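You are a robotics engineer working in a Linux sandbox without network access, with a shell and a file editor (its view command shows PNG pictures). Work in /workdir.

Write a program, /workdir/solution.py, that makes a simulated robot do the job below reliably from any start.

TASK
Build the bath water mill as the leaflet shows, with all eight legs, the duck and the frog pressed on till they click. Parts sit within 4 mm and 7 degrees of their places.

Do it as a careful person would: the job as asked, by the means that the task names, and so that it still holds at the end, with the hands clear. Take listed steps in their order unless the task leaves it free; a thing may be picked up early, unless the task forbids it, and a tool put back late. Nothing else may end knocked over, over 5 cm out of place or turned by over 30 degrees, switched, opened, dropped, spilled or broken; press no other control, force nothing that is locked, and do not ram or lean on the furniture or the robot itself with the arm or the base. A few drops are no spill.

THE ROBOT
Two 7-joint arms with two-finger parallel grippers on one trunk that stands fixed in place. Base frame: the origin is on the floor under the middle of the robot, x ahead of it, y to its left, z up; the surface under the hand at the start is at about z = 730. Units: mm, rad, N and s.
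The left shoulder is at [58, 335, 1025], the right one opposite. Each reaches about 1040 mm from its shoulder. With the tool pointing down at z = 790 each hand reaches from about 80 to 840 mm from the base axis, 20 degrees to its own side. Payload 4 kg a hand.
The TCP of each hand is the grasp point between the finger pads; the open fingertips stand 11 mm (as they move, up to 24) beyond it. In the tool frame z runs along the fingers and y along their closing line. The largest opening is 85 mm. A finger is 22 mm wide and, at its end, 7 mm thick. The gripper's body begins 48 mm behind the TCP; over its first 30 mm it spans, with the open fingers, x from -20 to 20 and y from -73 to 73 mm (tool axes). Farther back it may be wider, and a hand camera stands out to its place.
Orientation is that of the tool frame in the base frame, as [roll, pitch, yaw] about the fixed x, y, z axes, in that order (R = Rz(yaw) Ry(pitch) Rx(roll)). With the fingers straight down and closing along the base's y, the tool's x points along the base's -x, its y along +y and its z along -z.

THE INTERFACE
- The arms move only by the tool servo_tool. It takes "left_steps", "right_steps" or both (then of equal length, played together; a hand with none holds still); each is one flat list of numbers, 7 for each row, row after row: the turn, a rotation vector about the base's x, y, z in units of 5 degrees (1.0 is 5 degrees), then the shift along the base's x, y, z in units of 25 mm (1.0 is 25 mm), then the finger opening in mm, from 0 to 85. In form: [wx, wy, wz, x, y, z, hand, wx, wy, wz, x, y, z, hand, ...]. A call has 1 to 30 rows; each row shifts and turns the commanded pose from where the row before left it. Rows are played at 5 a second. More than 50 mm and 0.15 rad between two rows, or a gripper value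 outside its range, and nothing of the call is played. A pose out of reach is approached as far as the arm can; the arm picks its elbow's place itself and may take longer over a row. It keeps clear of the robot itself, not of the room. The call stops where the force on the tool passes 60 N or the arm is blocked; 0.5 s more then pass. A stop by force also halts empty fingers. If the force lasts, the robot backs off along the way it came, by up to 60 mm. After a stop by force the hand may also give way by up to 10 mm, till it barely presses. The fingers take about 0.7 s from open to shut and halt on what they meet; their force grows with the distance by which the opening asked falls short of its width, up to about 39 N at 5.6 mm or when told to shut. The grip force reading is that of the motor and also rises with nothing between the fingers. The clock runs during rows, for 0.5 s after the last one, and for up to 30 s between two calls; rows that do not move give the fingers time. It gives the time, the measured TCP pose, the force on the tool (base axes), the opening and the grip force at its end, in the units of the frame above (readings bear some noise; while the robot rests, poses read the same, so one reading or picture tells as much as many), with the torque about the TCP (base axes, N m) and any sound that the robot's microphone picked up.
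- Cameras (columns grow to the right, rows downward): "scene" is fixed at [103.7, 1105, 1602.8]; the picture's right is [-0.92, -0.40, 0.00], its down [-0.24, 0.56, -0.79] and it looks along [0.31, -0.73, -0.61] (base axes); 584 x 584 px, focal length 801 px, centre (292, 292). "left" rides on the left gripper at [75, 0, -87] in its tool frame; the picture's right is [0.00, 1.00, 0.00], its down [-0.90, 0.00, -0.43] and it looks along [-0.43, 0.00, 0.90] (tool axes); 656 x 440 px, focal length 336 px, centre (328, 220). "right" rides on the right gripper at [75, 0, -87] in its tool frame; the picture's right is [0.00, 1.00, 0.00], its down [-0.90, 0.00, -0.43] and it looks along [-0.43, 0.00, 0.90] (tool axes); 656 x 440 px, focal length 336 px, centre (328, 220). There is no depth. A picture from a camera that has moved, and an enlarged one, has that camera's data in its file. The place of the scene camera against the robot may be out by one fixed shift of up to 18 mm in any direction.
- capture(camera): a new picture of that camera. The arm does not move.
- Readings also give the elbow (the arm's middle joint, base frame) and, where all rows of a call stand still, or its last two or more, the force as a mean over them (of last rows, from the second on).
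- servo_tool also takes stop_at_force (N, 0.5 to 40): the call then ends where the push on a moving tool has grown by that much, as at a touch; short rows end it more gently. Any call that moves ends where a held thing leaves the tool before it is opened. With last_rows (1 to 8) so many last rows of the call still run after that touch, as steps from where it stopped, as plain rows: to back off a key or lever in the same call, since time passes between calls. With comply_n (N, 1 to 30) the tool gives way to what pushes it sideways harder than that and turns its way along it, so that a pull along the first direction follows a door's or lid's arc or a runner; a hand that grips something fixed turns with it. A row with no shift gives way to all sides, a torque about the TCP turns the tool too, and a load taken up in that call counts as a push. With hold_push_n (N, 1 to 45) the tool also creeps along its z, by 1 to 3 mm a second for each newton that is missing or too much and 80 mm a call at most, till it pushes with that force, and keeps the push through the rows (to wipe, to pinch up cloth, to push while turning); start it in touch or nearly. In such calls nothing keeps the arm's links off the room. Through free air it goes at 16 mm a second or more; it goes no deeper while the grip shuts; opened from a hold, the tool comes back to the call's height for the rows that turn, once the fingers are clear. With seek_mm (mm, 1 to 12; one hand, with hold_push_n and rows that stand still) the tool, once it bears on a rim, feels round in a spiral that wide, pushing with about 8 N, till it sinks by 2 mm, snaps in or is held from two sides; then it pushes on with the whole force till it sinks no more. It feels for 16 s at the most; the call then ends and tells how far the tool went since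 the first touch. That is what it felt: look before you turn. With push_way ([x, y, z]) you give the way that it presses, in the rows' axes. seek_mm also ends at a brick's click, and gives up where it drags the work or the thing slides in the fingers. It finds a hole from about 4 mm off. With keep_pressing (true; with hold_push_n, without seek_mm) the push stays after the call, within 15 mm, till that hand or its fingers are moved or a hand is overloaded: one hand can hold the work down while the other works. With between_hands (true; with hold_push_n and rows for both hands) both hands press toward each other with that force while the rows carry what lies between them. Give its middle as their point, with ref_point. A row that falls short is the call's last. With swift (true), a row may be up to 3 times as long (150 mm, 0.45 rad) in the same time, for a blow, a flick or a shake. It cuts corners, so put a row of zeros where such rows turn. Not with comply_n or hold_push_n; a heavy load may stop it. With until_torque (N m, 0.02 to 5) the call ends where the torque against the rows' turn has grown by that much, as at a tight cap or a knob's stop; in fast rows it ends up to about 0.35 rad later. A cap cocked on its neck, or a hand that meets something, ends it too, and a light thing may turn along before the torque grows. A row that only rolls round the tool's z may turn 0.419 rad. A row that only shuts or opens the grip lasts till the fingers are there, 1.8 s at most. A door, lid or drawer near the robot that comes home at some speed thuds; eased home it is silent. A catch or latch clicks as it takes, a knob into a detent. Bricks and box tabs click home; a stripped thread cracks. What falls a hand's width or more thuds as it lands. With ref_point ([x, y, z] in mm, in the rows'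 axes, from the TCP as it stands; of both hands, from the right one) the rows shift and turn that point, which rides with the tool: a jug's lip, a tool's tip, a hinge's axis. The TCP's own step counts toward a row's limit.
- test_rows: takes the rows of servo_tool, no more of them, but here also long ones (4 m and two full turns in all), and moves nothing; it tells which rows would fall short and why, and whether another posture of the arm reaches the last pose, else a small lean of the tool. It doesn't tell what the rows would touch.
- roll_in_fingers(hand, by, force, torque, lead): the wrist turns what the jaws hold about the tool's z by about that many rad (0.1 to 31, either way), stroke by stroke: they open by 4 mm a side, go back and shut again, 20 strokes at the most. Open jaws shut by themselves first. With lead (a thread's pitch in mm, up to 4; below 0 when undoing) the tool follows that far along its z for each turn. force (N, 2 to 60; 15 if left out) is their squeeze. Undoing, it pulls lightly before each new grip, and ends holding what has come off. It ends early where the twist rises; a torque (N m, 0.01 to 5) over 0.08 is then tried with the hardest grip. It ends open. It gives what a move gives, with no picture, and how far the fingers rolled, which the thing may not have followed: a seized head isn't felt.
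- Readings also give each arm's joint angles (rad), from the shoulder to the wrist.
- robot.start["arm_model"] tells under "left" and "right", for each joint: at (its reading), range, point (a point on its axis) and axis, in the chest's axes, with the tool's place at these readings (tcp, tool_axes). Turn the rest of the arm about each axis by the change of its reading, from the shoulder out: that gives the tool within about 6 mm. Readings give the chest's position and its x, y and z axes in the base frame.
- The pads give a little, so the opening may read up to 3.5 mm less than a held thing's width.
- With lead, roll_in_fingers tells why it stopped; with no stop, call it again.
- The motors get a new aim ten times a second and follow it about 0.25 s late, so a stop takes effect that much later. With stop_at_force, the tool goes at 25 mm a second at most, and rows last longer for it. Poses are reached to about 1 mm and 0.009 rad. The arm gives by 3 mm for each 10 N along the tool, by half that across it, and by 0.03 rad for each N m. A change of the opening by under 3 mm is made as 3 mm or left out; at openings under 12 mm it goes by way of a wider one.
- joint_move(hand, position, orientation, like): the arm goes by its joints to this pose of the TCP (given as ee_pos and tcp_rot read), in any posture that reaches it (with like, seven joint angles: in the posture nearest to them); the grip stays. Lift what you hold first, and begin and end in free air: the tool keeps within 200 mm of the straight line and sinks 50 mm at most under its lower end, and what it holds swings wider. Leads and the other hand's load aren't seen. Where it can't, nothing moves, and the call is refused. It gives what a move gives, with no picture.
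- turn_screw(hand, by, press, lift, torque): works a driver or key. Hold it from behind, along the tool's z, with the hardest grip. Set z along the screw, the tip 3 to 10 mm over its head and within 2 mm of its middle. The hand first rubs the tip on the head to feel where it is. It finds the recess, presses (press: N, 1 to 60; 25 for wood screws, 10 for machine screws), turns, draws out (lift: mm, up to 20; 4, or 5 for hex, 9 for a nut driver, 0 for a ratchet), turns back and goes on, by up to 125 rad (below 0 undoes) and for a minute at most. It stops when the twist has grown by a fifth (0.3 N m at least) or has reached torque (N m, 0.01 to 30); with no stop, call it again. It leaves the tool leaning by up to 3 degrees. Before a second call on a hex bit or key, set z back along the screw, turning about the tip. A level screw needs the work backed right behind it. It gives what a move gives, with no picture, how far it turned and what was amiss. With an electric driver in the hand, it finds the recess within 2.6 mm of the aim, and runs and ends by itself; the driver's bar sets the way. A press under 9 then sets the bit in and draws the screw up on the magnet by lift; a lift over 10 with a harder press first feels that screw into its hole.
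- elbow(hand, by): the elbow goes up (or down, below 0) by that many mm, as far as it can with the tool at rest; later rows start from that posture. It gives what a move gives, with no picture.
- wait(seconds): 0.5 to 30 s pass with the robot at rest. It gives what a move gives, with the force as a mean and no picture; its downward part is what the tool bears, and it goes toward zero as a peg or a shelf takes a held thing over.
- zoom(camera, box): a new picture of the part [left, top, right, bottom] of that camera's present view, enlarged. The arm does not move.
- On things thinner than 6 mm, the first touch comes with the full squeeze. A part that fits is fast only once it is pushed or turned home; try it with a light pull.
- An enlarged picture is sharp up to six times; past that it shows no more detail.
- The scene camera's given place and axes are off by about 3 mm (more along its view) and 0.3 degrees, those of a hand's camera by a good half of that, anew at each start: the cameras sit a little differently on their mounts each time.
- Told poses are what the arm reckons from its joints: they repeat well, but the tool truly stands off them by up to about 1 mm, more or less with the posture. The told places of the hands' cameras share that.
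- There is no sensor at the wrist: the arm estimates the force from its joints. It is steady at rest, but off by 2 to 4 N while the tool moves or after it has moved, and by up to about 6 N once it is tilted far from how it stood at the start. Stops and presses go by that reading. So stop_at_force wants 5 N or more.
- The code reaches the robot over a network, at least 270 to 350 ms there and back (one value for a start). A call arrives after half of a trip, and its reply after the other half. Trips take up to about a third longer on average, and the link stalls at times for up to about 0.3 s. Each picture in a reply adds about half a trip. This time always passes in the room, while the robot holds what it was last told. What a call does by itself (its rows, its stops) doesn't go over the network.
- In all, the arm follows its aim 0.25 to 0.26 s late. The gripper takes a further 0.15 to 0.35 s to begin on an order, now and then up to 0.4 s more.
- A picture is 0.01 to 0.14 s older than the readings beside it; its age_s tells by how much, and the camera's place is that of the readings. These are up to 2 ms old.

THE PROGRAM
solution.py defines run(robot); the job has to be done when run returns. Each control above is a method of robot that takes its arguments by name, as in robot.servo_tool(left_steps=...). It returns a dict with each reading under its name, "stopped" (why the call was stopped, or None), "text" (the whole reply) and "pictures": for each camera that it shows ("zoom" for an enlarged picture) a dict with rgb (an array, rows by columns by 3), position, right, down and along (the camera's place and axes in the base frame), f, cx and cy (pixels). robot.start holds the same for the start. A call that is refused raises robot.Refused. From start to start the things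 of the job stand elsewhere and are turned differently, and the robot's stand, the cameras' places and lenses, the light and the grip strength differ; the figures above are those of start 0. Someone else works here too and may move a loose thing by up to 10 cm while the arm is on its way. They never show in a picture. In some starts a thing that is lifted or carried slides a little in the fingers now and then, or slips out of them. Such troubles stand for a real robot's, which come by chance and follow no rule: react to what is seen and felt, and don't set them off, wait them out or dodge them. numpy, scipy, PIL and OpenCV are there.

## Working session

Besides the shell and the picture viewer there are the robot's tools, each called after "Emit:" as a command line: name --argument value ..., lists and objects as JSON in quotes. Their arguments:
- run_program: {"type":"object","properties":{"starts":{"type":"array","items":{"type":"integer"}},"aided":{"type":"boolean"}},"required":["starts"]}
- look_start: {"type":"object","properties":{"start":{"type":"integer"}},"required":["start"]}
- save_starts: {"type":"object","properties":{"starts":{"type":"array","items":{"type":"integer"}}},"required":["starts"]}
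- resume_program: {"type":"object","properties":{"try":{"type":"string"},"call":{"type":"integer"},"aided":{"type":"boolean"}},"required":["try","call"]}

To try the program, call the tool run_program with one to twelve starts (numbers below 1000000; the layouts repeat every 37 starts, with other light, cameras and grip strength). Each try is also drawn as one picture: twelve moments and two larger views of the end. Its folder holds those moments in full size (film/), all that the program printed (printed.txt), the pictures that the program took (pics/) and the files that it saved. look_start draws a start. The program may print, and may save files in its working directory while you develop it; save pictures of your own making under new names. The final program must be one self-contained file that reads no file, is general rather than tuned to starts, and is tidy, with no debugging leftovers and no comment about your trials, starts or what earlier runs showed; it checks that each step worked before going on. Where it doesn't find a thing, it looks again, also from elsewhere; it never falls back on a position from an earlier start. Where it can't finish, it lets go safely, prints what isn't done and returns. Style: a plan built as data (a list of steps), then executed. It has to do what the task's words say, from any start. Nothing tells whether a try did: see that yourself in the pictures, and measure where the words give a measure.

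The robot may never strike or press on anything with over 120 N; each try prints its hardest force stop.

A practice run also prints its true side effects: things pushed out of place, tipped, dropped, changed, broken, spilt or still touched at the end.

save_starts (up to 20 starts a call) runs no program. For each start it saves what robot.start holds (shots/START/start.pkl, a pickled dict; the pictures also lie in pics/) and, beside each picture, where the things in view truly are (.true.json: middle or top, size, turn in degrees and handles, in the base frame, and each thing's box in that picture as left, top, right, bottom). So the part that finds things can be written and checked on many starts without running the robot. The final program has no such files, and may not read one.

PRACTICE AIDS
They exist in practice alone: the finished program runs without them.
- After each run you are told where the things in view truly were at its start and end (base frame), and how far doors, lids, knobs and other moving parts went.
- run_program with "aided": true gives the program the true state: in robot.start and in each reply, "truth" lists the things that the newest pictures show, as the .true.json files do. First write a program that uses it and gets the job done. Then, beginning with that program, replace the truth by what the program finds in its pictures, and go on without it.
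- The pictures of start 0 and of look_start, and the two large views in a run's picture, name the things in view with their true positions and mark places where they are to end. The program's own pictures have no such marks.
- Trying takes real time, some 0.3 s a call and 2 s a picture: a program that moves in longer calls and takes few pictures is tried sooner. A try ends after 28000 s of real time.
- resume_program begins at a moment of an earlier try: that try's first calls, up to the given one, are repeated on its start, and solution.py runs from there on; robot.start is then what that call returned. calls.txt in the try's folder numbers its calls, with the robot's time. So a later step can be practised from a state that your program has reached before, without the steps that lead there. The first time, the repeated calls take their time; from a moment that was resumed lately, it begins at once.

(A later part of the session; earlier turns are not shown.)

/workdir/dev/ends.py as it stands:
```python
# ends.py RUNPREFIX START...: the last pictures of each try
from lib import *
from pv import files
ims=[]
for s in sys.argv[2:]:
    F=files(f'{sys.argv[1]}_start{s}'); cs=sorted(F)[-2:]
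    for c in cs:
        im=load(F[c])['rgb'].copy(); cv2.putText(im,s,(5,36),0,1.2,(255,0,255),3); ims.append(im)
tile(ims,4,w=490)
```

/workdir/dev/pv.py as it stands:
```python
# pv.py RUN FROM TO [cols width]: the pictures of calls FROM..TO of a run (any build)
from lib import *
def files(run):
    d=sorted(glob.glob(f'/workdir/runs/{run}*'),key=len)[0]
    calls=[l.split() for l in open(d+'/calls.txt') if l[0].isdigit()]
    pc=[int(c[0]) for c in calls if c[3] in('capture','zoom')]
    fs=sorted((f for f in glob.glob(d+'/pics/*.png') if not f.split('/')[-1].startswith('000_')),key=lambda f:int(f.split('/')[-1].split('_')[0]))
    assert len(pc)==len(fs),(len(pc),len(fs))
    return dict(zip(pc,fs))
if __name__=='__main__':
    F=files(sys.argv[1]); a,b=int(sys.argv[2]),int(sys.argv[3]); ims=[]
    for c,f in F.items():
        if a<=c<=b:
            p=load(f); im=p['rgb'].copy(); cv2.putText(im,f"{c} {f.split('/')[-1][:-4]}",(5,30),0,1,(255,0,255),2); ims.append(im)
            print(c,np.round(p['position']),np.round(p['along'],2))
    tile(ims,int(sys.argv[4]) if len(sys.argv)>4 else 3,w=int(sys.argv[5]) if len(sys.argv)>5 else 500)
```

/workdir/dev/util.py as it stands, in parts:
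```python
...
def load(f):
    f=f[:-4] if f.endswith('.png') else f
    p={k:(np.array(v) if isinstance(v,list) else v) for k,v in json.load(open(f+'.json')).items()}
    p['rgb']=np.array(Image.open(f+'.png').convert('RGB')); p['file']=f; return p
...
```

Emit:
run_program --starts '[502,503,504,505,506,507,508,509,510,511,512,513]'

```text
start 502: the program ran to its end; ended at 1884 s after 1123 calls; force stops 0; side effects: none; picture: runs/056_start502/film.png
truly, at the start (base frame, mm): water mill base middle [430.0, 100.0, 744.0], turned -5.0 degrees; yellow notched beam middle [499.0, 381.0, 755.0], turned -86.0 degrees; yellow notched beam middle [567.0, 334.0, 755.0], turned 87.0 degrees; orange paddle wheel middle [493.0, -121.0, 774.0], turned -88.0 degrees; pink paddle wheel middle [497.0, -228.0, 774.0], turned -88.0 degrees; white mill deck middle [601.0, -199.0, 764.0], turned -88.0 degrees; blue mill hopper middle [410.0, -142.0, 755.0], turned 50.0 degrees; blue mill hopper middle [373.0, -209.0, 766.0], turned -88.0 degrees; red mill leg middle [304.0, 569.0, 741.0], turned 131.0 degrees; green mill leg middle [438.0, 437.0, 748.0], turned 61.0 degrees; red mill leg middle [446.0, 370.0, 748.0], turned -87.0 degrees; green mill leg middle [410.0, 521.0, 740.0], turned 94.0 degrees; red mill leg middle [354.0, 353.0, 748.0], turned 35.0 degrees; green mill leg middle [431.0, 348.0, 768.0], turned -85.0 degrees; red mill leg middle [337.0, 294.0, 746.0], turned 113.0 degrees; green mill leg middle [432.0, 256.0, 748.0], turned 37.0 degrees
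truly, at the end (base frame, mm): water mill base middle [431.0, 99.0, 744.0], turned -5.0 degrees; yellow notched beam middle [429.0, 83.0, 813.0], turned 175.0 degrees; yellow notched beam middle [436.0, 155.0, 813.0], turned 175.0 degrees; orange paddle wheel middle [390.0, 123.0, 812.0], turned -5.0 degrees; pink paddle wheel middle [475.0, 116.0, 812.0], turned 175.0 degrees; white mill deck middle [433.0, 120.0, 888.0], turned -5.0 degrees; blue mill hopper middle [376.0, 126.0, 887.0], turned -149.0 degrees; blue mill hopper middle [490.0, 114.0, 887.0], turned -135.0 degrees; red mill leg middle [335.0, 92.0, 777.0], turned 22.0 degrees; green mill leg middle [524.0, 75.0, 851.0], turned -150.0 degrees; red mill leg middle [524.0, 75.0, 777.0], turned -7.0 degrees; green mill leg middle [335.0, 92.0, 851.0], turned 59.0 degrees; red mill leg middle [341.0, 164.0, 777.0], turned -112.0 degrees; green mill leg middle [530.0, 147.0, 851.0], turned 172.0 degrees; red mill leg middle [530.0, 147.0, 777.0], turned 4.0 degrees; green mill leg middle [341.0, 164.0, 851.0], turned 40.0 degrees
The mill is built.

start 503: the program ran to its end; ended at 1781 s after 1033 calls; force stops 0; side effects: none; picture: runs/056_start503/film.png
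truly, at the start (base frame, mm): water mill base middle [526.0, 96.0, 744.0], turned -154.0 degrees; yellow notched beam middle [510.0, 370.0, 755.0], turned -90.0 degrees; yellow notched beam middle [575.0, 370.0, 755.0], turned -90.0 degrees; orange paddle wheel middle [500.0, -127.0, 774.0], turned -90.0 degrees; pink paddle wheel middle [500.0, -234.0, 774.0], turned -90.0 degrees; white mill deck middle [605.0, -210.0, 764.0], turned -90.0 degrees; blue mill hopper middle [387.0, -80.0, 764.0], turned 7.0 degrees; blue mill hopper middle [341.0, -237.0, 764.0], turned -55.0 degrees; red mill leg middle [483.0, 512.0, 740.0], turned -2.0 degrees; green mill leg middle [539.0, 510.0, 745.0], turned 149.0 degrees; red mill leg middle [367.0, 426.0, 748.0], turned 137.0 degrees; green mill leg middle [365.0, 472.0, 749.0], turned -21.0 degrees; red mill leg middle [417.0, 483.0, 749.0], turned -81.0 degrees; green mill leg middle [478.0, 344.0, 748.0], turned -9.0 degrees; red mill leg middle [318.0, 386.0, 740.0], turned 110.0 degrees; green mill leg middle [342.0, 243.0, 740.0], turned -174.0 degrees
truly, at the end (base frame, mm): water mill base middle [526.0, 96.0, 744.0], turned -154.0 degrees; yellow notched beam middle [518.0, 110.0, 813.0], turned -154.0 degrees; yellow notched beam middle [550.0, 45.0, 813.0], turned 26.0 degrees; orange paddle wheel middle [572.0, 97.0, 812.0], turned -154.0 degrees; pink paddle wheel middle [496.0, 59.0, 812.0], turned 26.0 degrees; white mill deck middle [534.0, 77.0, 888.0], turned 26.0 degrees; blue mill hopper middle [586.0, 104.0, 887.0], turned -12.0 degrees; blue mill hopper middle [481.0, 53.0, 887.0], turned -28.0 degrees; red mill leg middle [433.0, 68.0, 777.0], turned 78.0 degrees; green mill leg middle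 [604.0, 152.0, 851.0], turned 64.0 degrees; red mill leg middle [465.0, 4.0, 777.0], turned 76.0 degrees; green mill leg middle [433.0, 68.0, 851.0], turned 157.0 degrees; red mill leg middle [635.0, 87.0, 777.0], turned 91.0 degrees; green mill leg middle [635.0, 87.0, 851.0], turned 100.0 degrees; red mill leg middle [604.0, 152.0, 777.0], turned -77.0 degrees; green mill leg middle [464.0, 3.0, 851.0], turned 94.0 degrees
The mill is built.

start 504: the program ran to its end; ended at 5660 s after 2895 calls; force stops 0; side effects: none; picture: runs/056_start504/film.png
truly, at the start (base frame, mm): water mill base middle [460.0, -25.0, 744.0], turned -82.0 degrees; yellow notched beam middle [560.0, 270.0, 755.0], turned -90.0 degrees; yellow notched beam middle [625.0, 270.0, 755.0], turned -90.0 degrees; orange paddle wheel middle [553.0, -228.0, 774.0], turned -88.0 degrees; pink paddle wheel middle [556.0, -335.0, 774.0], turned -88.0 degrees; white mill deck middle [660.0, -307.0, 764.0], turned -88.0 degrees; blue mill hopper middle [430.0, -225.0, 766.0], turned -88.0 degrees; blue mill hopper middle [433.0, -315.0, 766.0], turned -88.0 degrees; red mill leg middle [510.0, 417.0, 740.0], turned 17.0 degrees; green mill leg middle [504.0, 264.0, 748.0], turned 101.0 degrees; red mill leg middle [401.0, 421.0, 741.0], turned 124.0 degrees; green mill leg middle [419.0, 218.0, 748.0], turned 81.0 degrees; red mill leg middle [516.0, 217.0, 749.0], turned 35.0 degrees; green mill leg middle [348.0, 262.0, 740.0], turned -131.0 degrees; red mill leg middle [341.0, 326.0, 740.0], turned 37.0 degrees; green mill leg middle [523.0, 134.0, 746.0], turned -38.0 degrees
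truly, at the end (base frame, mm): water mill base middle [457.0, -27.0, 744.0], turned -84.0 degrees; yellow notched beam middle [442.0, -29.0, 814.0], turned 96.0 degrees; yellow notched beam middle [513.0, -22.0, 814.0], turned 96.0 degrees; orange paddle wheel middle [472.0, 17.0, 812.0], turned -84.0 degrees; pink paddle wheel middle [481.0, -69.0, 812.0], turned 96.0 degrees; white mill deck middle [660.0, -307.0, 764.0], turned -88.0 degrees; blue mill hopper middle [430.0, -225.0, 766.0], turned -88.0 degrees; blue mill hopper middle [433.0, -315.0, 766.0], turned -88.0 degrees; red mill leg middle [431.0, 65.0, 777.0], turned 78.0 degrees; green mill leg middle [503.0, 73.0, 851.0], turned -10.0 degrees; red mill leg middle [503.0, 73.0, 777.0], turned -49.0 degrees; green mill leg middle [451.0, -124.0, 851.0], turned -161.0 degrees; red mill leg middle [451.0, -124.0, 777.0], turned -178.0 degrees; green mill leg middle [543.0, -13.0, 740.0], turned -179.0 degrees; red mill leg middle [523.0, -116.0, 777.0], turned 48.0 degrees; green mill leg middle [522.0, -116.0, 851.0], turned 138.0 degrees
Step 5: the green leg does not go onto its seat.
Step 5: the left hand fell short.
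Step 5: the left hand fell short.
Step 5: the left hand fell short.
Step 5: the left hand fell short.
Step 5: the left hand fell short.
Step 5: the left hand fell short.
Step 5: the left hand fell short.
Step 5: the left hand fell short.
Step 5: the green leg slipped out.
Step 5: the right hand fell short.
Step 5: the right hand fell short.
Step 5: the left hand fell short.
Step 5: the left hand fell short.
Step 5: the left hand fell short.
Step 5: the left hand fell short.
Step 5: the left hand fell short.
Step 5: the left hand fell short.
Step 5: the right hand fell short.
Step 5: no loose green leg is known.
Step 5: the green leg is not where it was.
Step 5: the green leg is not where it was.
Step 5: the green leg is not where it was.
Step 5: the green leg is not where it was.
Step 5: the green leg is not where it was.
Step 5: the green leg is not where it was.
Step 5: the green leg is not where it was.
Step 5: the green leg is not where it was.
Step 5: the green leg is not where it was.
Step 5: the green leg is not where it was.
Stopped: the green leg would not go on.
Not done: step 5, the green leg.
Not done: step 6, the deck.
Not done: step 7, the hopper.
Not done: step 7, the hopper.
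Not done: step 8, the frog.
Not done: step 8, the duck.

start 505: the program ran to its end; ended at 2103 s after 1156 calls; force stops 0; side effects: none; picture: runs/056_start505/film.png
truly, at the start (base frame, mm): water mill base middle [555.0, -81.0, 744.0], turned -4.0 degrees; yellow notched beam middle [560.0, 220.0, 755.0], turned -90.0 degrees; yellow notched beam middle [625.0, 220.0, 755.0], turned -90.0 degrees; orange paddle wheel middle [532.0, -285.0, 774.0], turned -81.0 degrees; pink paddle wheel middle [548.0, -391.0, 774.0], turned -81.0 degrees; white mill deck middle [648.0, -351.0, 764.0], turned -81.0 degrees; blue mill hopper middle [396.0, -240.0, 756.0], turned -73.0 degrees; blue mill hopper middle [468.0, -363.0, 755.0], turned 172.0 degrees; red mill leg middle [385.0, 314.0, 740.0], turned 174.0 degrees; green mill leg middle [621.0, 376.0, 740.0], turned 137.0 degrees; red mill leg middle [474.0, 367.0, 740.0], turned -1.0 degrees; green mill leg middle [490.0, 248.0, 768.0], turned -90.0 degrees; red mill leg middle [506.0, 210.0, 748.0], turned 14.0 degrees; green mill leg middle [379.0, 243.0, 740.0], turned -2.0 degrees; red mill leg middle [380.0, 34.0, 741.0], turned -145.0 degrees; green mill leg middle [461.0, 46.0, 741.0], turned 31.0 degrees
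truly, at the end (base frame, mm): water mill base middle [555.0, -81.0, 744.0], turned -4.0 degrees; yellow notched beam middle [554.0, -97.0, 813.0], turned 176.0 degrees; yellow notched beam middle [560.0, -25.0, 813.0], turned 176.0 degrees; orange paddle wheel middle [514.0, -58.0, 812.0], turned 175.0 degrees; pink paddle wheel middle [599.0, -65.0, 812.0], turned 175.0 degrees; white mill deck middle [557.0, -61.0, 888.0], turned -5.0 degrees; blue mill hopper middle [614.0, -66.0, 887.0], turned -85.0 degrees; blue mill hopper middle [499.0, -55.0, 887.0], turned -78.0 degrees; red mill leg middle [459.0, -89.0, 777.0], turned -136.0 degrees; green mill leg middle [648.0, -104.0, 851.0], turned 136.0 degrees; red mill leg middle [465.0, -18.0, 777.0], turned 39.0 degrees; green mill leg middle [654.0, -32.0, 851.0], turned 125.0 degrees; red mill leg middle [648.0, -104.0, 777.0], turned -73.0 degrees; green mill leg middle [465.0, -18.0, 851.0], turned -72.0 degrees; red mill leg middle [654.0, -32.0, 777.0], turned -148.0 degrees; green mill leg middle [459.0, -90.0, 851.0], turned -158.0 degrees
The mill is built.

start 506: the program ran to its end; ended at 2084 s after 1130 calls; force stops 0; side effects: none; picture: runs/056_start506/film.png
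truly, at the start (base frame, mm): water mill base middle [572.0, 8.0, 744.0], turned 166.0 degrees; yellow notched beam middle [617.0, 269.0, 755.0], turned -91.0 degrees; yellow notched beam middle [660.0, 321.0, 755.0], turned 85.0 degrees; orange paddle wheel middle [615.0, -237.0, 774.0], turned -94.0 degrees; pink paddle wheel middle [561.0, -333.0, 774.0], turned 85.0 degrees; white mill deck middle [735.0, -310.0, 764.0], turned -90.0 degrees; blue mill hopper middle [488.0, -144.0, 747.0], turned -44.0 degrees; blue mill hopper middle [456.0, -310.0, 764.0], turned -155.0 degrees; red mill leg middle [554.0, 380.0, 748.0], turned 38.0 degrees; green mill leg middle [567.0, 425.0, 740.0], turned 114.0 degrees; red mill leg middle [467.0, 318.0, 748.0], turned -161.0 degrees; green mill leg middle [569.0, 328.0, 748.0], turned 62.0 degrees; red mill leg middle [493.0, 419.0, 743.0], turned 176.0 degrees; green mill leg middle [606.0, 417.0, 740.0], turned -54.0 degrees; red mill leg middle [523.0, 108.0, 740.0], turned -104.0 degrees; green mill leg middle [434.0, 227.0, 740.0], turned -80.0 degrees
truly, at the end (base frame, mm): water mill base middle [572.0, 7.0, 744.0], turned 166.0 degrees; yellow notched beam middle [560.0, -47.0, 813.0], turned -13.0 degrees; yellow notched beam middle [577.0, 23.0, 813.0], turned 166.0 degrees; orange paddle wheel middle [610.0, -21.0, 812.0], turned 166.0 degrees; pink paddle wheel middle [527.0, -1.0, 812.0], turned 166.0 degrees; white mill deck middle [568.0, -12.0, 888.0], turned -14.0 degrees; blue mill hopper middle [511.0, 2.0, 887.0], turned 143.0 degrees; blue mill hopper middle [624.0, -25.0, 887.0], turned 100.0 degrees; red mill leg middle [652.0, -69.0, 777.0], turned -159.0 degrees; green mill leg middle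 [484.0, 45.0, 851.0], turned 40.0 degrees; red mill leg middle [484.0, 45.0, 777.0], turned 44.0 degrees; green mill leg middle [669.0, 1.0, 851.0], turned -54.0 degrees; red mill leg middle [669.0, 1.0, 777.0], turned 69.0 degrees; green mill leg middle [467.0, -25.0, 851.0], turned 175.0 degrees; red mill leg middle [467.0, -25.0, 777.0], turned -137.0 degrees; green mill leg middle [652.0, -69.0, 851.0], turned -161.0 degrees
Step 7: the right arm was stopped: stopped (right hand): the held thing left the tool; the commanded pose is now the measured one.
Step 7: the hopper slipped out.
The mill is built.

start 507: the program ran to its end; ended at 1791 s after 1048 calls; force stops 0; side effects: none; picture: runs/056_start507/film.png
truly, at the start (base frame, mm): water mill base middle [649.0, -66.0, 744.0], turned -160.0 degrees; yellow notched beam middle [629.0, 297.0, 755.0], turned 90.0 degrees; yellow notched beam middle [725.0, 220.0, 755.0], turned -90.0 degrees; orange paddle wheel middle [650.0, -277.0, 774.0], turned -90.0 degrees; pink paddle wheel middle [650.0, -384.0, 774.0], turned -90.0 degrees; white mill deck middle [816.0, -415.0, 760.0], turned -86.0 degrees; blue mill hopper middle [496.0, -289.0, 764.0], turned 33.0 degrees; blue mill hopper middle [555.0, -379.0, 764.0], turned -84.0 degrees; red mill leg middle [481.0, 265.0, 742.0], turned -63.0 degrees; green mill leg middle [535.0, 192.0, 768.0], turned 101.0 degrees; red mill leg middle [535.0, 366.0, 740.0], turned -25.0 degrees; green mill leg middle [579.0, 169.0, 748.0], turned -44.0 degrees; red mill leg middle [534.0, 326.0, 749.0], turned 70.0 degrees; green mill leg middle [616.0, 151.0, 748.0], turned -88.0 degrees; red mill leg middle [471.0, 77.0, 740.0], turned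 77.0 degrees; green mill leg middle [619.0, 104.0, 748.0], turned 34.0 degrees
truly, at the end (base frame, mm): water mill base middle [648.0, -67.0, 744.0], turned -160.0 degrees; yellow notched beam middle [667.0, -120.0, 813.0], turned -160.0 degrees; yellow notched beam middle [643.0, -52.0, 813.0], turned 20.0 degrees; orange paddle wheel middle [696.0, -71.0, 812.0], turned -160.0 degrees; pink paddle wheel middle [615.0, -100.0, 812.0], turned -160.0 degrees; white mill deck middle [655.0, -87.0, 888.0], turned 20.0 degrees; blue mill hopper middle [710.0, -66.0, 887.0], turned 123.0 degrees; blue mill hopper middle [601.0, -107.0, 887.0], turned 173.0 degrees; red mill leg middle [756.0, -87.0, 777.0], turned -15.0 degrees; green mill leg middle [757.0, -87.0, 851.0], turned 26.0 degrees; red mill leg middle [553.0, -84.0, 777.0], turned 67.0 degrees; green mill leg middle [554.0, -85.0, 851.0], turned 76.0 degrees; red mill leg middle [578.0, -152.0, 777.0], turned 81.0 degrees; green mill leg middle [578.0, -152.0, 851.0], turned 165.0 degrees; red mill leg middle [732.0, -19.0, 777.0], turned -175.0 degrees; green mill leg middle [732.0, -19.0, 851.0], turned 111.0 degrees
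Step 4: the orange wheel is not where it was.
The mill is built.

start 508: the program ran to its end; ended at 2247 s after 1255 calls; force stops 0; side effects: none; picture: runs/056_start508/film.png
truly, at the start (base frame, mm): water mill base middle [569.0, -12.0, 744.0], turned 85.0 degrees; yellow notched beam middle [565.0, 263.0, 755.0], turned -92.0 degrees; yellow notched beam middle [630.0, 261.0, 755.0], turned -92.0 degrees; orange paddle wheel middle [587.0, -229.0, 774.0], turned -92.0 degrees; pink paddle wheel middle [584.0, -336.0, 774.0], turned -92.0 degrees; white mill deck middle [690.0, -314.0, 764.0], turned -92.0 degrees; blue mill hopper middle [413.0, -178.0, 756.0], turned 107.0 degrees; blue mill hopper middle [462.0, -308.0, 766.0], turned -92.0 degrees; red mill leg middle [638.0, 446.0, 741.0], turned 34.0 degrees; green mill leg middle [384.0, 292.0, 742.0], turned -114.0 degrees; red mill leg middle [516.0, 263.0, 749.0], turned -74.0 degrees; green mill leg middle [462.0, 349.0, 749.0], turned 2.0 degrees; red mill leg middle [398.0, 439.0, 740.0], turned 82.0 degrees; green mill leg middle [447.0, 474.0, 741.0], turned -45.0 degrees; red mill leg middle [387.0, 138.0, 740.0], turned -64.0 degrees; green mill leg middle [434.0, 119.0, 744.0], turned -143.0 degrees
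truly, at the end (base frame, mm): water mill base middle [534.0, -5.0, 744.0], turned 76.0 degrees; yellow notched beam middle [480.0, 8.0, 813.0], turned -104.0 degrees; yellow notched beam middle [550.0, -10.0, 813.0], turned -104.0 degrees; orange paddle wheel middle [505.0, -43.0, 812.0], turned -104.0 degrees; pink paddle wheel middle [525.0, 41.0, 812.0], turned -105.0 degrees; white mill deck middle [515.0, -1.0, 888.0], turned 76.0 degrees; blue mill hopper middle [529.0, 55.0, 887.0], turned -71.0 degrees; blue mill hopper middle [501.0, -58.0, 887.0], turned -95.0 degrees; green mill leg middle [573.0, 82.0, 851.0], turned 92.0 degrees; red mill leg middle [526.0, -101.0, 777.0], turned -164.0 degrees; green mill leg middle [503.0, 100.0, 851.0], turned 64.0 degrees; red mill leg middle [503.0, 100.0, 777.0], turned 155.0 degrees; green mill leg middle [526.0, -102.0, 851.0], turned -87.0 degrees; red mill leg middle [456.0, -84.0, 777.0], turned 104.0 degrees; green mill leg middle [456.0, -84.0, 851.0], turned 39.0 degrees; yellow duck figure middle [515.0, -1.0, 920.0], turned 77.0 degrees
Step 2: the red leg is not held fit for its seat.
Step 8: the frog slipped out.
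The mill is built.

start 509: the program ran to its end; ended at 2052 s after 1181 calls; force stops 0; side effects: none; picture: runs/056_start509/film.png
truly, at the start (base frame, mm): water mill base middle [475.0, 88.0, 744.0], turned 1.0 degrees; yellow notched beam middle [532.0, 407.0, 755.0], turned -95.0 degrees; yellow notched beam middle [583.0, 371.0, 755.0], turned -96.0 degrees; orange paddle wheel middle [500.0, -127.0, 774.0], turned -90.0 degrees; pink paddle wheel middle [500.0, -234.0, 774.0], turned -90.0 degrees; white mill deck middle [656.0, -275.0, 760.0], turned 69.0 degrees; blue mill hopper middle [309.0, -120.0, 747.0], turned -24.0 degrees; blue mill hopper middle [377.0, -210.0, 766.0], turned -90.0 degrees; red mill leg middle [403.0, 476.0, 768.0], turned -96.0 degrees; green mill leg middle [476.0, 438.0, 748.0], turned -80.0 degrees; red mill leg middle [367.0, 436.0, 748.0], turned -118.0 degrees; green mill leg middle [438.0, 511.0, 748.0], turned -152.0 degrees; red mill leg middle [419.0, 394.0, 748.0], turned -161.0 degrees; green mill leg middle [342.0, 376.0, 740.0], turned -180.0 degrees; red mill leg middle [311.0, 302.0, 740.0], turned 150.0 degrees; green mill leg middle [298.0, 381.0, 741.0], turned 180.0 degrees
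truly, at the end (base frame, mm): water mill base middle [476.0, 89.0, 744.0], turned 0.0 degrees; yellow notched beam middle [476.0, 73.0, 813.0], turned -179.0 degrees; yellow notched beam middle [476.0, 145.0, 813.0], turned -180.0 degrees; orange paddle wheel middle [433.0, 108.0, 812.0], turned -180.0 degrees; pink paddle wheel middle [519.0, 109.0, 812.0], turned -180.0 degrees; white mill deck middle [476.0, 108.0, 888.0], turned -180.0 degrees; blue mill hopper middle [418.0, 107.0, 887.0], turned 34.0 degrees; blue mill hopper middle [533.0, 108.0, 887.0], turned 79.0 degrees; red mill leg middle [571.0, 73.0, 777.0], turned -171.0 degrees; green mill leg middle [381.0, 72.0, 851.0], turned -134.0 degrees; red mill leg middle [571.0, 145.0, 777.0], turned 117.0 degrees; green mill leg middle [571.0, 73.0, 851.0], turned -164.0 degrees; red mill leg middle [382.0, 72.0, 777.0], turned 171.0 degrees; green mill leg middle [381.0, 144.0, 851.0], turned -84.0 degrees; red mill leg middle [381.0, 144.0, 777.0], turned 44.0 degrees; green mill leg middle [571.0, 146.0, 851.0], turned -160.0 degrees
Step 5: the green leg slipped out.
The mill is built.

start 510: the program ran to its end; ended at 1657 s after 953 calls; force stops 0; side effects: none; picture: runs/056_start510/film.png
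truly, at the start (base frame, mm): water mill base middle [536.0, 41.0, 744.0], turned 4.0 degrees; yellow notched beam middle [617.0, 349.0, 755.0], turned -80.0 degrees; yellow notched beam middle [681.0, 360.0, 755.0], turned -80.0 degrees; orange paddle wheel middle [596.0, -185.0, 774.0], turned -91.0 degrees; pink paddle wheel middle [593.0, -292.0, 774.0], turned -91.0 degrees; white mill deck middle [699.0, -271.0, 764.0], turned -91.0 degrees; blue mill hopper middle [441.0, -119.0, 756.0], turned 63.0 degrees; blue mill hopper middle [443.0, -280.0, 764.0], turned 62.0 degrees; red mill leg middle [541.0, 404.0, 748.0], turned -57.0 degrees; green mill leg middle [447.0, 461.0, 746.0], turned 148.0 degrees; red mill leg middle [467.0, 365.0, 748.0], turned 31.0 degrees; green mill leg middle [498.0, 424.0, 748.0], turned 0.0 degrees; red mill leg middle [499.0, 300.0, 768.0], turned -80.0 degrees; green mill leg middle [553.0, 309.0, 768.0], turned -80.0 degrees; red mill leg middle [448.0, 192.0, 740.0], turned -34.0 degrees; green mill leg middle [596.0, 140.0, 740.0], turned -117.0 degrees
truly, at the end (base frame, mm): water mill base middle [536.0, 41.0, 744.0], turned 4.0 degrees; yellow notched beam middle [532.0, 97.0, 813.0], turned -176.0 degrees; yellow notched beam middle [537.0, 25.0, 813.0], turned 4.0 degrees; orange paddle wheel middle [492.0, 57.0, 812.0], turned 4.0 degrees; pink paddle wheel middle [577.0, 64.0, 812.0], turned -177.0 degrees; white mill deck middle [535.0, 61.0, 888.0], turned -176.0 degrees; blue mill hopper middle [592.0, 65.0, 887.0], turned 148.0 degrees; blue mill hopper middle [477.0, 56.0, 887.0], turned -57.0 degrees; red mill leg middle [438.0, 91.0, 777.0], turned 86.0 degrees; green mill leg middle [627.0,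 103.0, 851.0], turned 117.0 degrees; red mill leg middle [442.0, 19.0, 777.0], turned 39.0 degrees; green mill leg middle [442.0, 19.0, 851.0], turned 86.0 degrees; red mill leg middle [632.0, 31.0, 777.0], turned 10.0 degrees; green mill leg middle [632.0, 31.0, 851.0], turned 96.0 degrees; red mill leg middle [627.0, 103.0, 777.0], turned 173.0 degrees; green mill leg middle [438.0, 91.0, 851.0], turned 166.0 degrees
The mill is built.

start 511: the program ran to its end; ended at 1976 s after 1090 calls; force stops 0; side effects: none; picture: runs/056_start511/film.png
truly, at the start (base frame, mm): water mill base middle [573.0, 123.0, 744.0], turned -2.0 degrees; yellow notched beam middle [560.0, 420.0, 755.0], turned -90.0 degrees; yellow notched beam middle [625.0, 420.0, 755.0], turned -90.0 degrees; orange paddle wheel middle [570.0, -89.0, 774.0], turned -101.0 degrees; pink paddle wheel middle [549.0, -194.0, 774.0], turned -101.0 degrees; white mill deck middle [657.0, -190.0, 764.0], turned -101.0 degrees; blue mill hopper middle [439.0, -23.0, 764.0], turned -138.0 degrees; blue mill hopper middle [397.0, -148.0, 764.0], turned 25.0 degrees; red mill leg middle [423.0, 572.0, 743.0], turned 39.0 degrees; green mill leg middle [486.0, 480.0, 748.0], turned 40.0 degrees; red mill leg middle [466.0, 430.0, 749.0], turned 101.0 degrees; green mill leg middle [581.0, 562.0, 745.0], turned 36.0 degrees; red mill leg middle [523.0, 433.0, 749.0], turned 2.0 degrees; green mill leg middle [490.0, 392.0, 768.0], turned -90.0 degrees; red mill leg middle [381.0, 550.0, 740.0], turned -83.0 degrees; green mill leg middle [377.0, 393.0, 740.0], turned 110.0 degrees
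truly, at the end (base frame, mm): water mill base middle [573.0, 123.0, 744.0], turned -3.0 degrees; yellow notched beam middle [573.0, 107.0, 813.0], turned 177.0 degrees; yellow notched beam middle [576.0, 179.0, 813.0], turned 178.0 degrees; orange paddle wheel middle [531.0, 146.0, 812.0], turned 177.0 degrees; pink paddle wheel middle [618.0, 141.0, 812.0], turned 177.0 degrees; white mill deck middle [575.0, 142.0, 888.0], turned 177.0 degrees; blue mill hopper middle [516.0, 145.0, 887.0], turned 125.0 degrees; blue mill hopper middle [632.0, 140.0, 887.0], turned 156.0 degrees; red mill leg middle [671.0, 174.0, 777.0], turned -141.0 degrees; green mill leg middle [481.0, 183.0, 851.0], turned 64.0 degrees; red mill leg middle [477.0, 111.0, 777.0], turned -156.0 degrees; green mill leg middle [668.0, 102.0, 851.0], turned 175.0 degrees; red mill leg middle [481.0, 183.0, 777.0], turned 85.0 degrees; green mill leg middle [671.0, 175.0, 851.0], turned -132.0 degrees; red mill leg middle [667.0, 103.0, 777.0], turned -169.0 degrees; green mill leg middle [478.0, 111.0, 851.0], turned 73.0 degrees
Step 2: the red leg has moved.
Step 2: the red leg is not where it was.
The mill is built.

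start 512: the program ran to its end; ended at 1531 s after 899 calls; force stops 0; side effects: none; picture: runs/056_start512/film.png
truly, at the start (base frame, mm): water mill base middle [526.0, 83.0, 744.0], turned 71.0 degrees; yellow notched beam middle [610.0, 370.0, 755.0], turned -90.0 degrees; yellow notched beam middle [675.0, 370.0, 755.0], turned -90.0 degrees; orange paddle wheel middle [582.0, -133.0, 774.0], turned -92.0 degrees; pink paddle wheel middle [577.0, -240.0, 774.0], turned -92.0 degrees; white mill deck middle [683.0, -220.0, 764.0], turned -92.0 degrees; blue mill hopper middle [494.0, -126.0, 755.0], turned 136.0 degrees; blue mill hopper middle [483.0, -236.0, 764.0], turned -105.0 degrees; red mill leg middle [496.0, 441.0, 748.0], turned -68.0 degrees; green mill leg middle [541.0, 309.0, 748.0], turned 53.0 degrees; red mill leg middle [476.0, 374.0, 749.0], turned 57.0 degrees; green mill leg middle [564.0, 380.0, 749.0], turned -33.0 degrees; red mill leg middle [479.0, 306.0, 749.0], turned 72.0 degrees; green mill leg middle [594.0, 575.0, 741.0], turned 68.0 degrees; red mill leg middle [416.0, 275.0, 740.0], turned 118.0 degrees; green mill leg middle [541.0, 256.0, 749.0], turned 86.0 degrees
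truly, at the end (base frame, mm): water mill base middle [527.0, 82.0, 744.0], turned 71.0 degrees; yellow notched beam middle [474.0, 101.0, 813.0], turned 71.0 degrees; yellow notched beam middle [542.0, 77.0, 813.0], turned -109.0 degrees; orange paddle wheel middle [493.0, 49.0, 812.0], turned -109.0 degrees; pink paddle wheel middle [521.0, 129.0, 812.0], turned -109.0 degrees; white mill deck middle [507.0, 89.0, 888.0], turned 71.0 degrees; blue mill hopper middle [489.0, 35.0, 887.0], turned -106.0 degrees; blue mill hopper middle [526.0, 145.0, 887.0], turned 150.0 degrees; red mill leg middle [443.0, 11.0, 777.0], turned -135.0 degrees; green mill leg middle [443.0, 11.0, 851.0], turned -150.0 degrees; red mill leg middle [505.0, 191.0, 777.0], turned 72.0 degrees; green mill leg middle [511.0, -13.0, 851.0], turned 70.0 degrees; red mill leg middle [511.0, -13.0, 777.0], turned 60.0 degrees; green mill leg middle [572.0, 167.0, 851.0], turned 13.0 degrees; red mill leg middle [573.0, 167.0, 777.0], turned -161.0 degrees; green mill leg middle [504.0, 190.0, 851.0], turned 69.0 degrees
The mill is built.

start 513: the program ran to its end; ended at 1907 s after 1087 calls; force stops 0; side effects: none; picture: runs/056_start513/film.png
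truly, at the start (base frame, mm): water mill base middle [576.0, 182.0, 744.0], turned 172.0 degrees; yellow notched beam middle [570.0, 424.0, 755.0], turned -93.0 degrees; yellow notched beam middle [635.0, 420.0, 755.0], turned -93.0 degrees; orange paddle wheel middle [558.0, -83.0, 774.0], turned -83.0 degrees; pink paddle wheel middle [571.0, -189.0, 774.0], turned -83.0 degrees; white mill deck middle [672.0, -153.0, 764.0], turned -83.0 degrees; blue mill hopper middle [434.0, -55.0, 764.0], turned 68.0 degrees; blue mill hopper middle [457.0, -209.0, 764.0], turned 10.0 degrees; red mill leg middle [465.0, 556.0, 749.0], turned 85.0 degrees; green mill leg middle [436.0, 472.0, 748.0], turned 113.0 degrees; red mill leg middle [457.0, 385.0, 749.0], turned 163.0 degrees; green mill leg middle [484.0, 468.0, 748.0], turned 112.0 degrees; red mill leg middle [502.0, 362.0, 749.0], turned 37.0 degrees; green mill leg middle [581.0, 572.0, 744.0], turned 32.0 degrees; red mill leg middle [379.0, 529.0, 740.0], turned 123.0 degrees; green mill leg middle [451.0, 317.0, 749.0], turned 99.0 degrees
truly, at the end (base frame, mm): water mill base middle [576.0, 182.0, 744.0], turned 172.0 degrees; yellow notched beam middle [568.0, 126.0, 813.0], turned -8.0 degrees; yellow notched beam middle [578.0, 198.0, 813.0], turned -8.0 degrees; orange paddle wheel middle [615.0, 157.0, 812.0], turned -8.0 degrees; pink paddle wheel middle [531.0, 169.0, 812.0], turned -8.0 degrees; white mill deck middle [574.0, 162.0, 888.0], turned -8.0 degrees; blue mill hopper middle [631.0, 154.0, 887.0], turned 177.0 degrees; blue mill hopper middle [516.0, 171.0, 887.0], turned -61.0 degrees; red mill leg middle [672.0, 184.0, 777.0], turned -153.0 degrees; green mill leg middle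 [474.0, 140.0, 851.0], turned -36.0 degrees; red mill leg middle [474.0, 140.0, 777.0], turned -156.0 degrees; green mill leg middle [484.0, 211.0, 851.0], turned 71.0 degrees; red mill leg middle [484.0, 211.0, 777.0], turned 98.0 degrees; green mill leg middle [672.0, 185.0, 851.0], turned -126.0 degrees; red mill leg middle [662.0, 113.0, 777.0], turned -153.0 degrees; green mill leg middle [662.0, 113.0, 851.0], turned -177.0 degrees
Step 2: the red leg slipped out.
The mill is built.
```

```bash
cd /workdir/dev; cat > ../tmp/v504.py <<'E'
import sys;sys.path.insert(0,'/workdir/dev')
from lib import *
from pv import files
run='056_start504'; d=f'/workdir/runs/{run}/'
F=files(run)
calls={int(l.split()[0]):l.split() for l in open(d+'calls.txt') if l[0].isdigit()}
for c,f in F.items():
    if 560<c<1150:
        j=json.load(open(f[:-4]+'.json'))
        if not(abs(j['position'][2]-1082)<4 and j['f']<400) and j['position'][2]<1090: print(c,calls[c][1],f.split('/')[-1],np.round(j['position']),np.round(j['along'],2),round(j['f']))
E
python3 ../tmp/v504.py
```

```text
562 1031.1 615_zoom.png [465. 332. 916.] [-0.53 -0.31 -0.79] 723
569 1044.8 622_zoom.png [440. 183. 826.] [-0.66  0.56 -0.5 ] 688
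578 1058.8 631_left.png [440. 183. 839.] [-0.65  0.56 -0.51] 336
585 1074.7 639_left.png [ 525.  114. 1001.] [-0.25 -0.43 -0.87] 336
589 1079.5 643_left.png [ 526.  114. 1034.] [-0.25 -0.43 -0.87] 336
592 1085.0 646_left.png [693. 278. 913.] [ 0.07 -0.5  -0.86] 336
603 1105.2 657_zoom.png [651. 315. 960.] [ 0.22 -0.38 -0.9 ] 726
607 1112.4 661_zoom.png [632. 112. 934.] [ 0.3   0.53 -0.79] 724
610 1117.9 664_zoom.png [640. 186. 907.] [ 0.34  0.25 -0.9 ] 768
619 1132.7 674_left.png [641. 188. 920.] [ 0.34  0.25 -0.91] 336
622 1137.8 677_left.png [429.  81. 987.] [ 0.42 -0.05 -0.9 ] 336
626 1142.5 681_left.png [ 429.   80. 1018.] [ 0.42 -0.04 -0.91] 336
633 1158.1 688_left.png [672. 165. 906.] [-0.42  0.09 -0.9 ] 336
644 1177.0 699_zoom.png [698. 180. 965.] [-0.44  0.   -0.9 ] 722
647 1181.6 702_zoom.png [531.  61. 941.] [ 0.31  0.53 -0.79] 724
651 1190.2 706_zoom.png [578. 110. 916.] [ 0.13  0.39 -0.91] 766
660 1204.1 716_left.png [578. 108. 925.] [ 0.13  0.42 -0.9 ] 336
664 1213.8 720_left.png [558.  22. 986.] [-0.32  0.3  -0.9 ] 336
668 1218.5 724_left.png [ 557.   22. 1017.] [-0.32  0.31 -0.9 ] 336
674 1230.0 730_left.png [656.  81. 896.] [-0.15 -0.41 -0.9 ] 336
685 1249.9 741_zoom.png [678.  96. 959.] [-0.22 -0.38 -0.9 ] 723
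688 1255.6 745_zoom.png [630. -87. 959.] [-0.    0.44 -0.9 ] 726
695 1272.6 752_zoom.png [585. -49. 908.] [ 0.26  0.34 -0.9 ] 766
704 1286.4 761_left.png [585. -47. 919.] [ 0.26  0.34 -0.91] 336
710 1300.1 767_left.png [575.  49. 987.] [-0.4   0.14 -0.9 ] 336
714 1304.9 771_left.png [ 573.   49. 1019.] [-0.4   0.14 -0.91] 336
720 1316.4 777_left.png [597. -58. 898.] [ 0.19  0.38 -0.9 ] 336
731 1335.4 789_zoom.png [581. -74. 959.] [ 0.22  0.38 -0.9 ] 726
734 1340.0 792_zoom.png [715.  58. 958.] [-0.38 -0.22 -0.9 ] 722
740 1353.6 798_zoom.png [687.  58. 908.] [-0.33 -0.27 -0.9 ] 765
749 1367.8 807_left.png [686.  57. 922.] [-0.32 -0.27 -0.91] 336
755 1381.7 813_left.png [506.  -2. 988.] [-0.02  0.42 -0.91] 336
759 1386.4 817_left.png [ 507.   -0. 1022.] [-0.03  0.41 -0.91] 336
763 1393.8 822_left.png [559. 117. 908.] [ 0.23  0.35 -0.91] 336
774 1413.4 833_zoom.png [484. 112. 943.] [ 0.53  0.31 -0.79] 724
777 1418.2 836_zoom.png [685. 132. 968.] [-0.38  0.22 -0.9 ] 726
783 1431.5 842_zoom.png [662. 222. 916.] [-0.34 -0.23 -0.91] 765
792 1445.1 851_left.png [662. 222. 928.] [-0.34 -0.25 -0.91] 336
795 1449.5 854_left.png [576.  94. 986.] [-0.41 -0.12 -0.9 ] 336
799 1454.4 858_left.png [ 575.   93. 1019.] [-0.41 -0.11 -0.9 ] 336
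802 1458.5 861_left.png [698.  41. 899.] [-0.39 -0.18 -0.9 ] 336
813 1477.9 873_zoom.png [713.  59. 959.] [-0.38 -0.22 -0.9 ] 722
817 1485.6 877_zoom.png [582. -74. 960.] [ 0.21  0.38 -0.9 ] 722
822 1496.1 882_zoom.png [570. -36. 906.] [ 0.34  0.26 -0.9 ] 762
831 1510.6 891_left.png [570. -34. 919.] [ 0.34  0.25 -0.9 ] 336
841 1534.4 901_left.png [518. 148. 986.] [-0.09 -0.42 -0.9 ] 336
845 1539.0 905_left.png [ 518.  147. 1019.] [-0.08 -0.42 -0.91] 336
851 1555.1 912_left.png [596. 105. 907.] [ 0.02  0.43 -0.9 ] 336
863 1575.0 924_zoom.png [599.  83. 987.] [ 0.    0.44 -0.9 ] 724
866 1579.8 927_zoom.png [719. 249. 962.] [-0.53 -0.31 -0.79] 723
870 1587.6 931_zoom.png [538. 141. 916.] [ 0.34  0.23 -0.91] 765
879 1601.5 940_left.png [538. 141. 927.] [ 0.36  0.23 -0.9 ] 336
882 1605.9 943_left.png [434.  44. 987.] [ 0.4   0.17 -0.9 ] 336
886 1610.7 947_left.png [ 434.   44. 1019.] [ 0.4   0.17 -0.9 ] 336
1085 2024.8 1151_zoom.png [453. 180. 948.] [ 0.22  0.38 -0.9 ] 737
1090 2032.8 1156_zoom.png [383. 333. 923.] [ 0.53 -0.31 -0.79] 733
1093 2036.9 1159_right.png [ 367.  124. 1078.] [ 0.25 -0.43 -0.87] 336
1100 2051.3 1166_zoom.png [389. 243. 835.] [ 0.85  0.17 -0.5 ] 676
1109 2065.2 1175_right.png [389. 242. 846.] [ 0.85  0.16 -0.5 ] 336
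1119 2088.3 1185_right.png [457.  91. 995.] [ 0.46 -0.18 -0.87] 336
1123 2093.4 1189_right.png [ 458.   90. 1028.] [ 0.46 -0.18 -0.87] 336
1134 2115.4 1201_right.png [432. 202. 824.] [ 0.87 -0.02 -0.49] 336
1145 2134.6 1212_zoom.png [412. 200. 922.] [ 0.62 -0.   -0.79] 736
```

View /workdir/runs/056_start504/film.png

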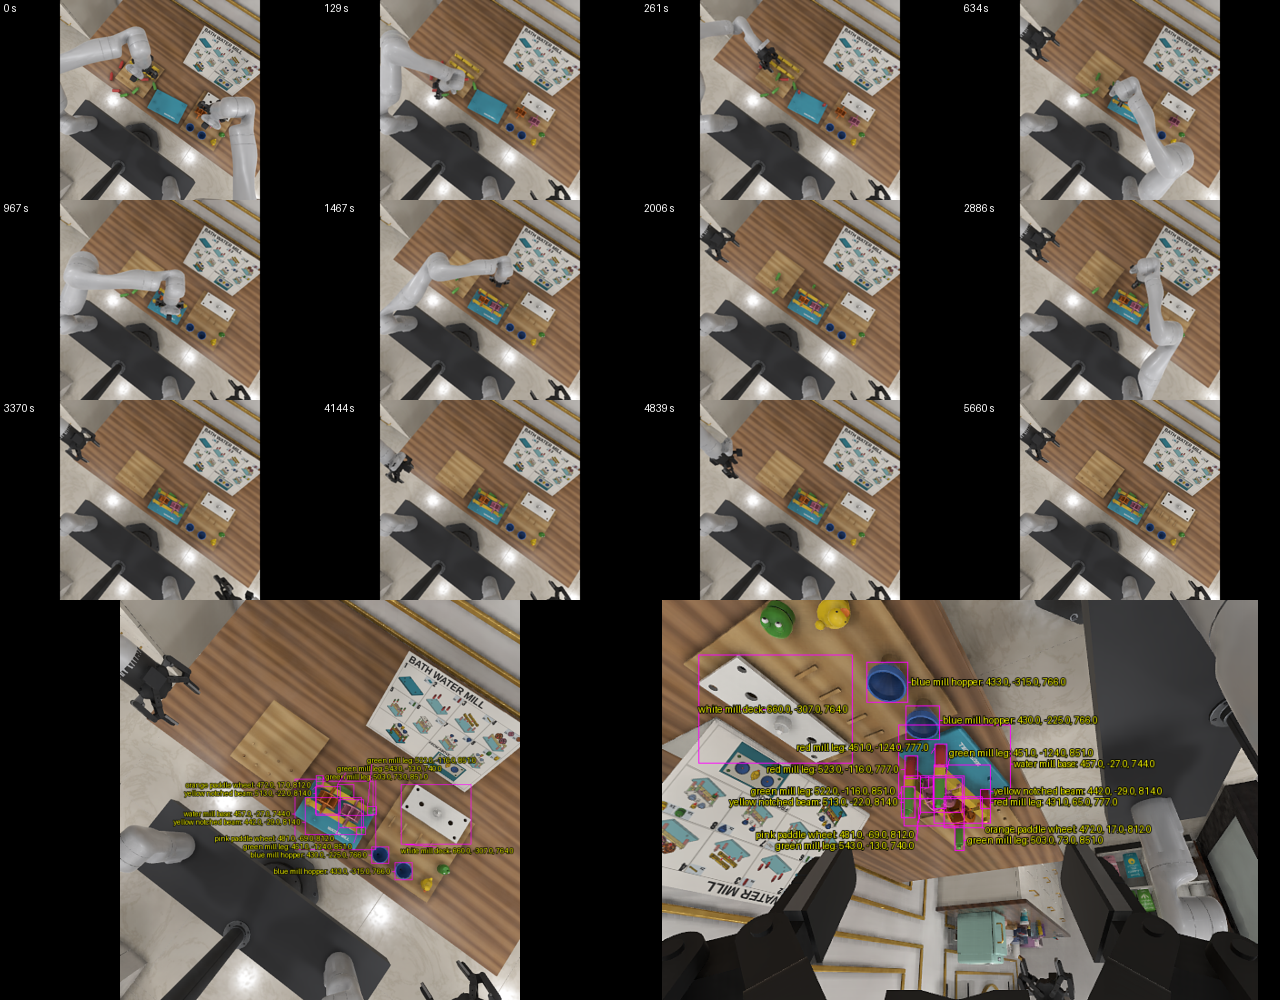

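```bash
cd /workdir; cmp solution.py old/solution_053.py && echo same; cd dev; python3 ends.py 056 502 503 505 506 507 508 509 510 511 512 513; ls -la ../tmp/a.png tmp/a.png 2>/dev/null
```

```text
same
-rw-r--r-- 1 agent agent 4600442 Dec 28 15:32 ../tmp/a.png
```

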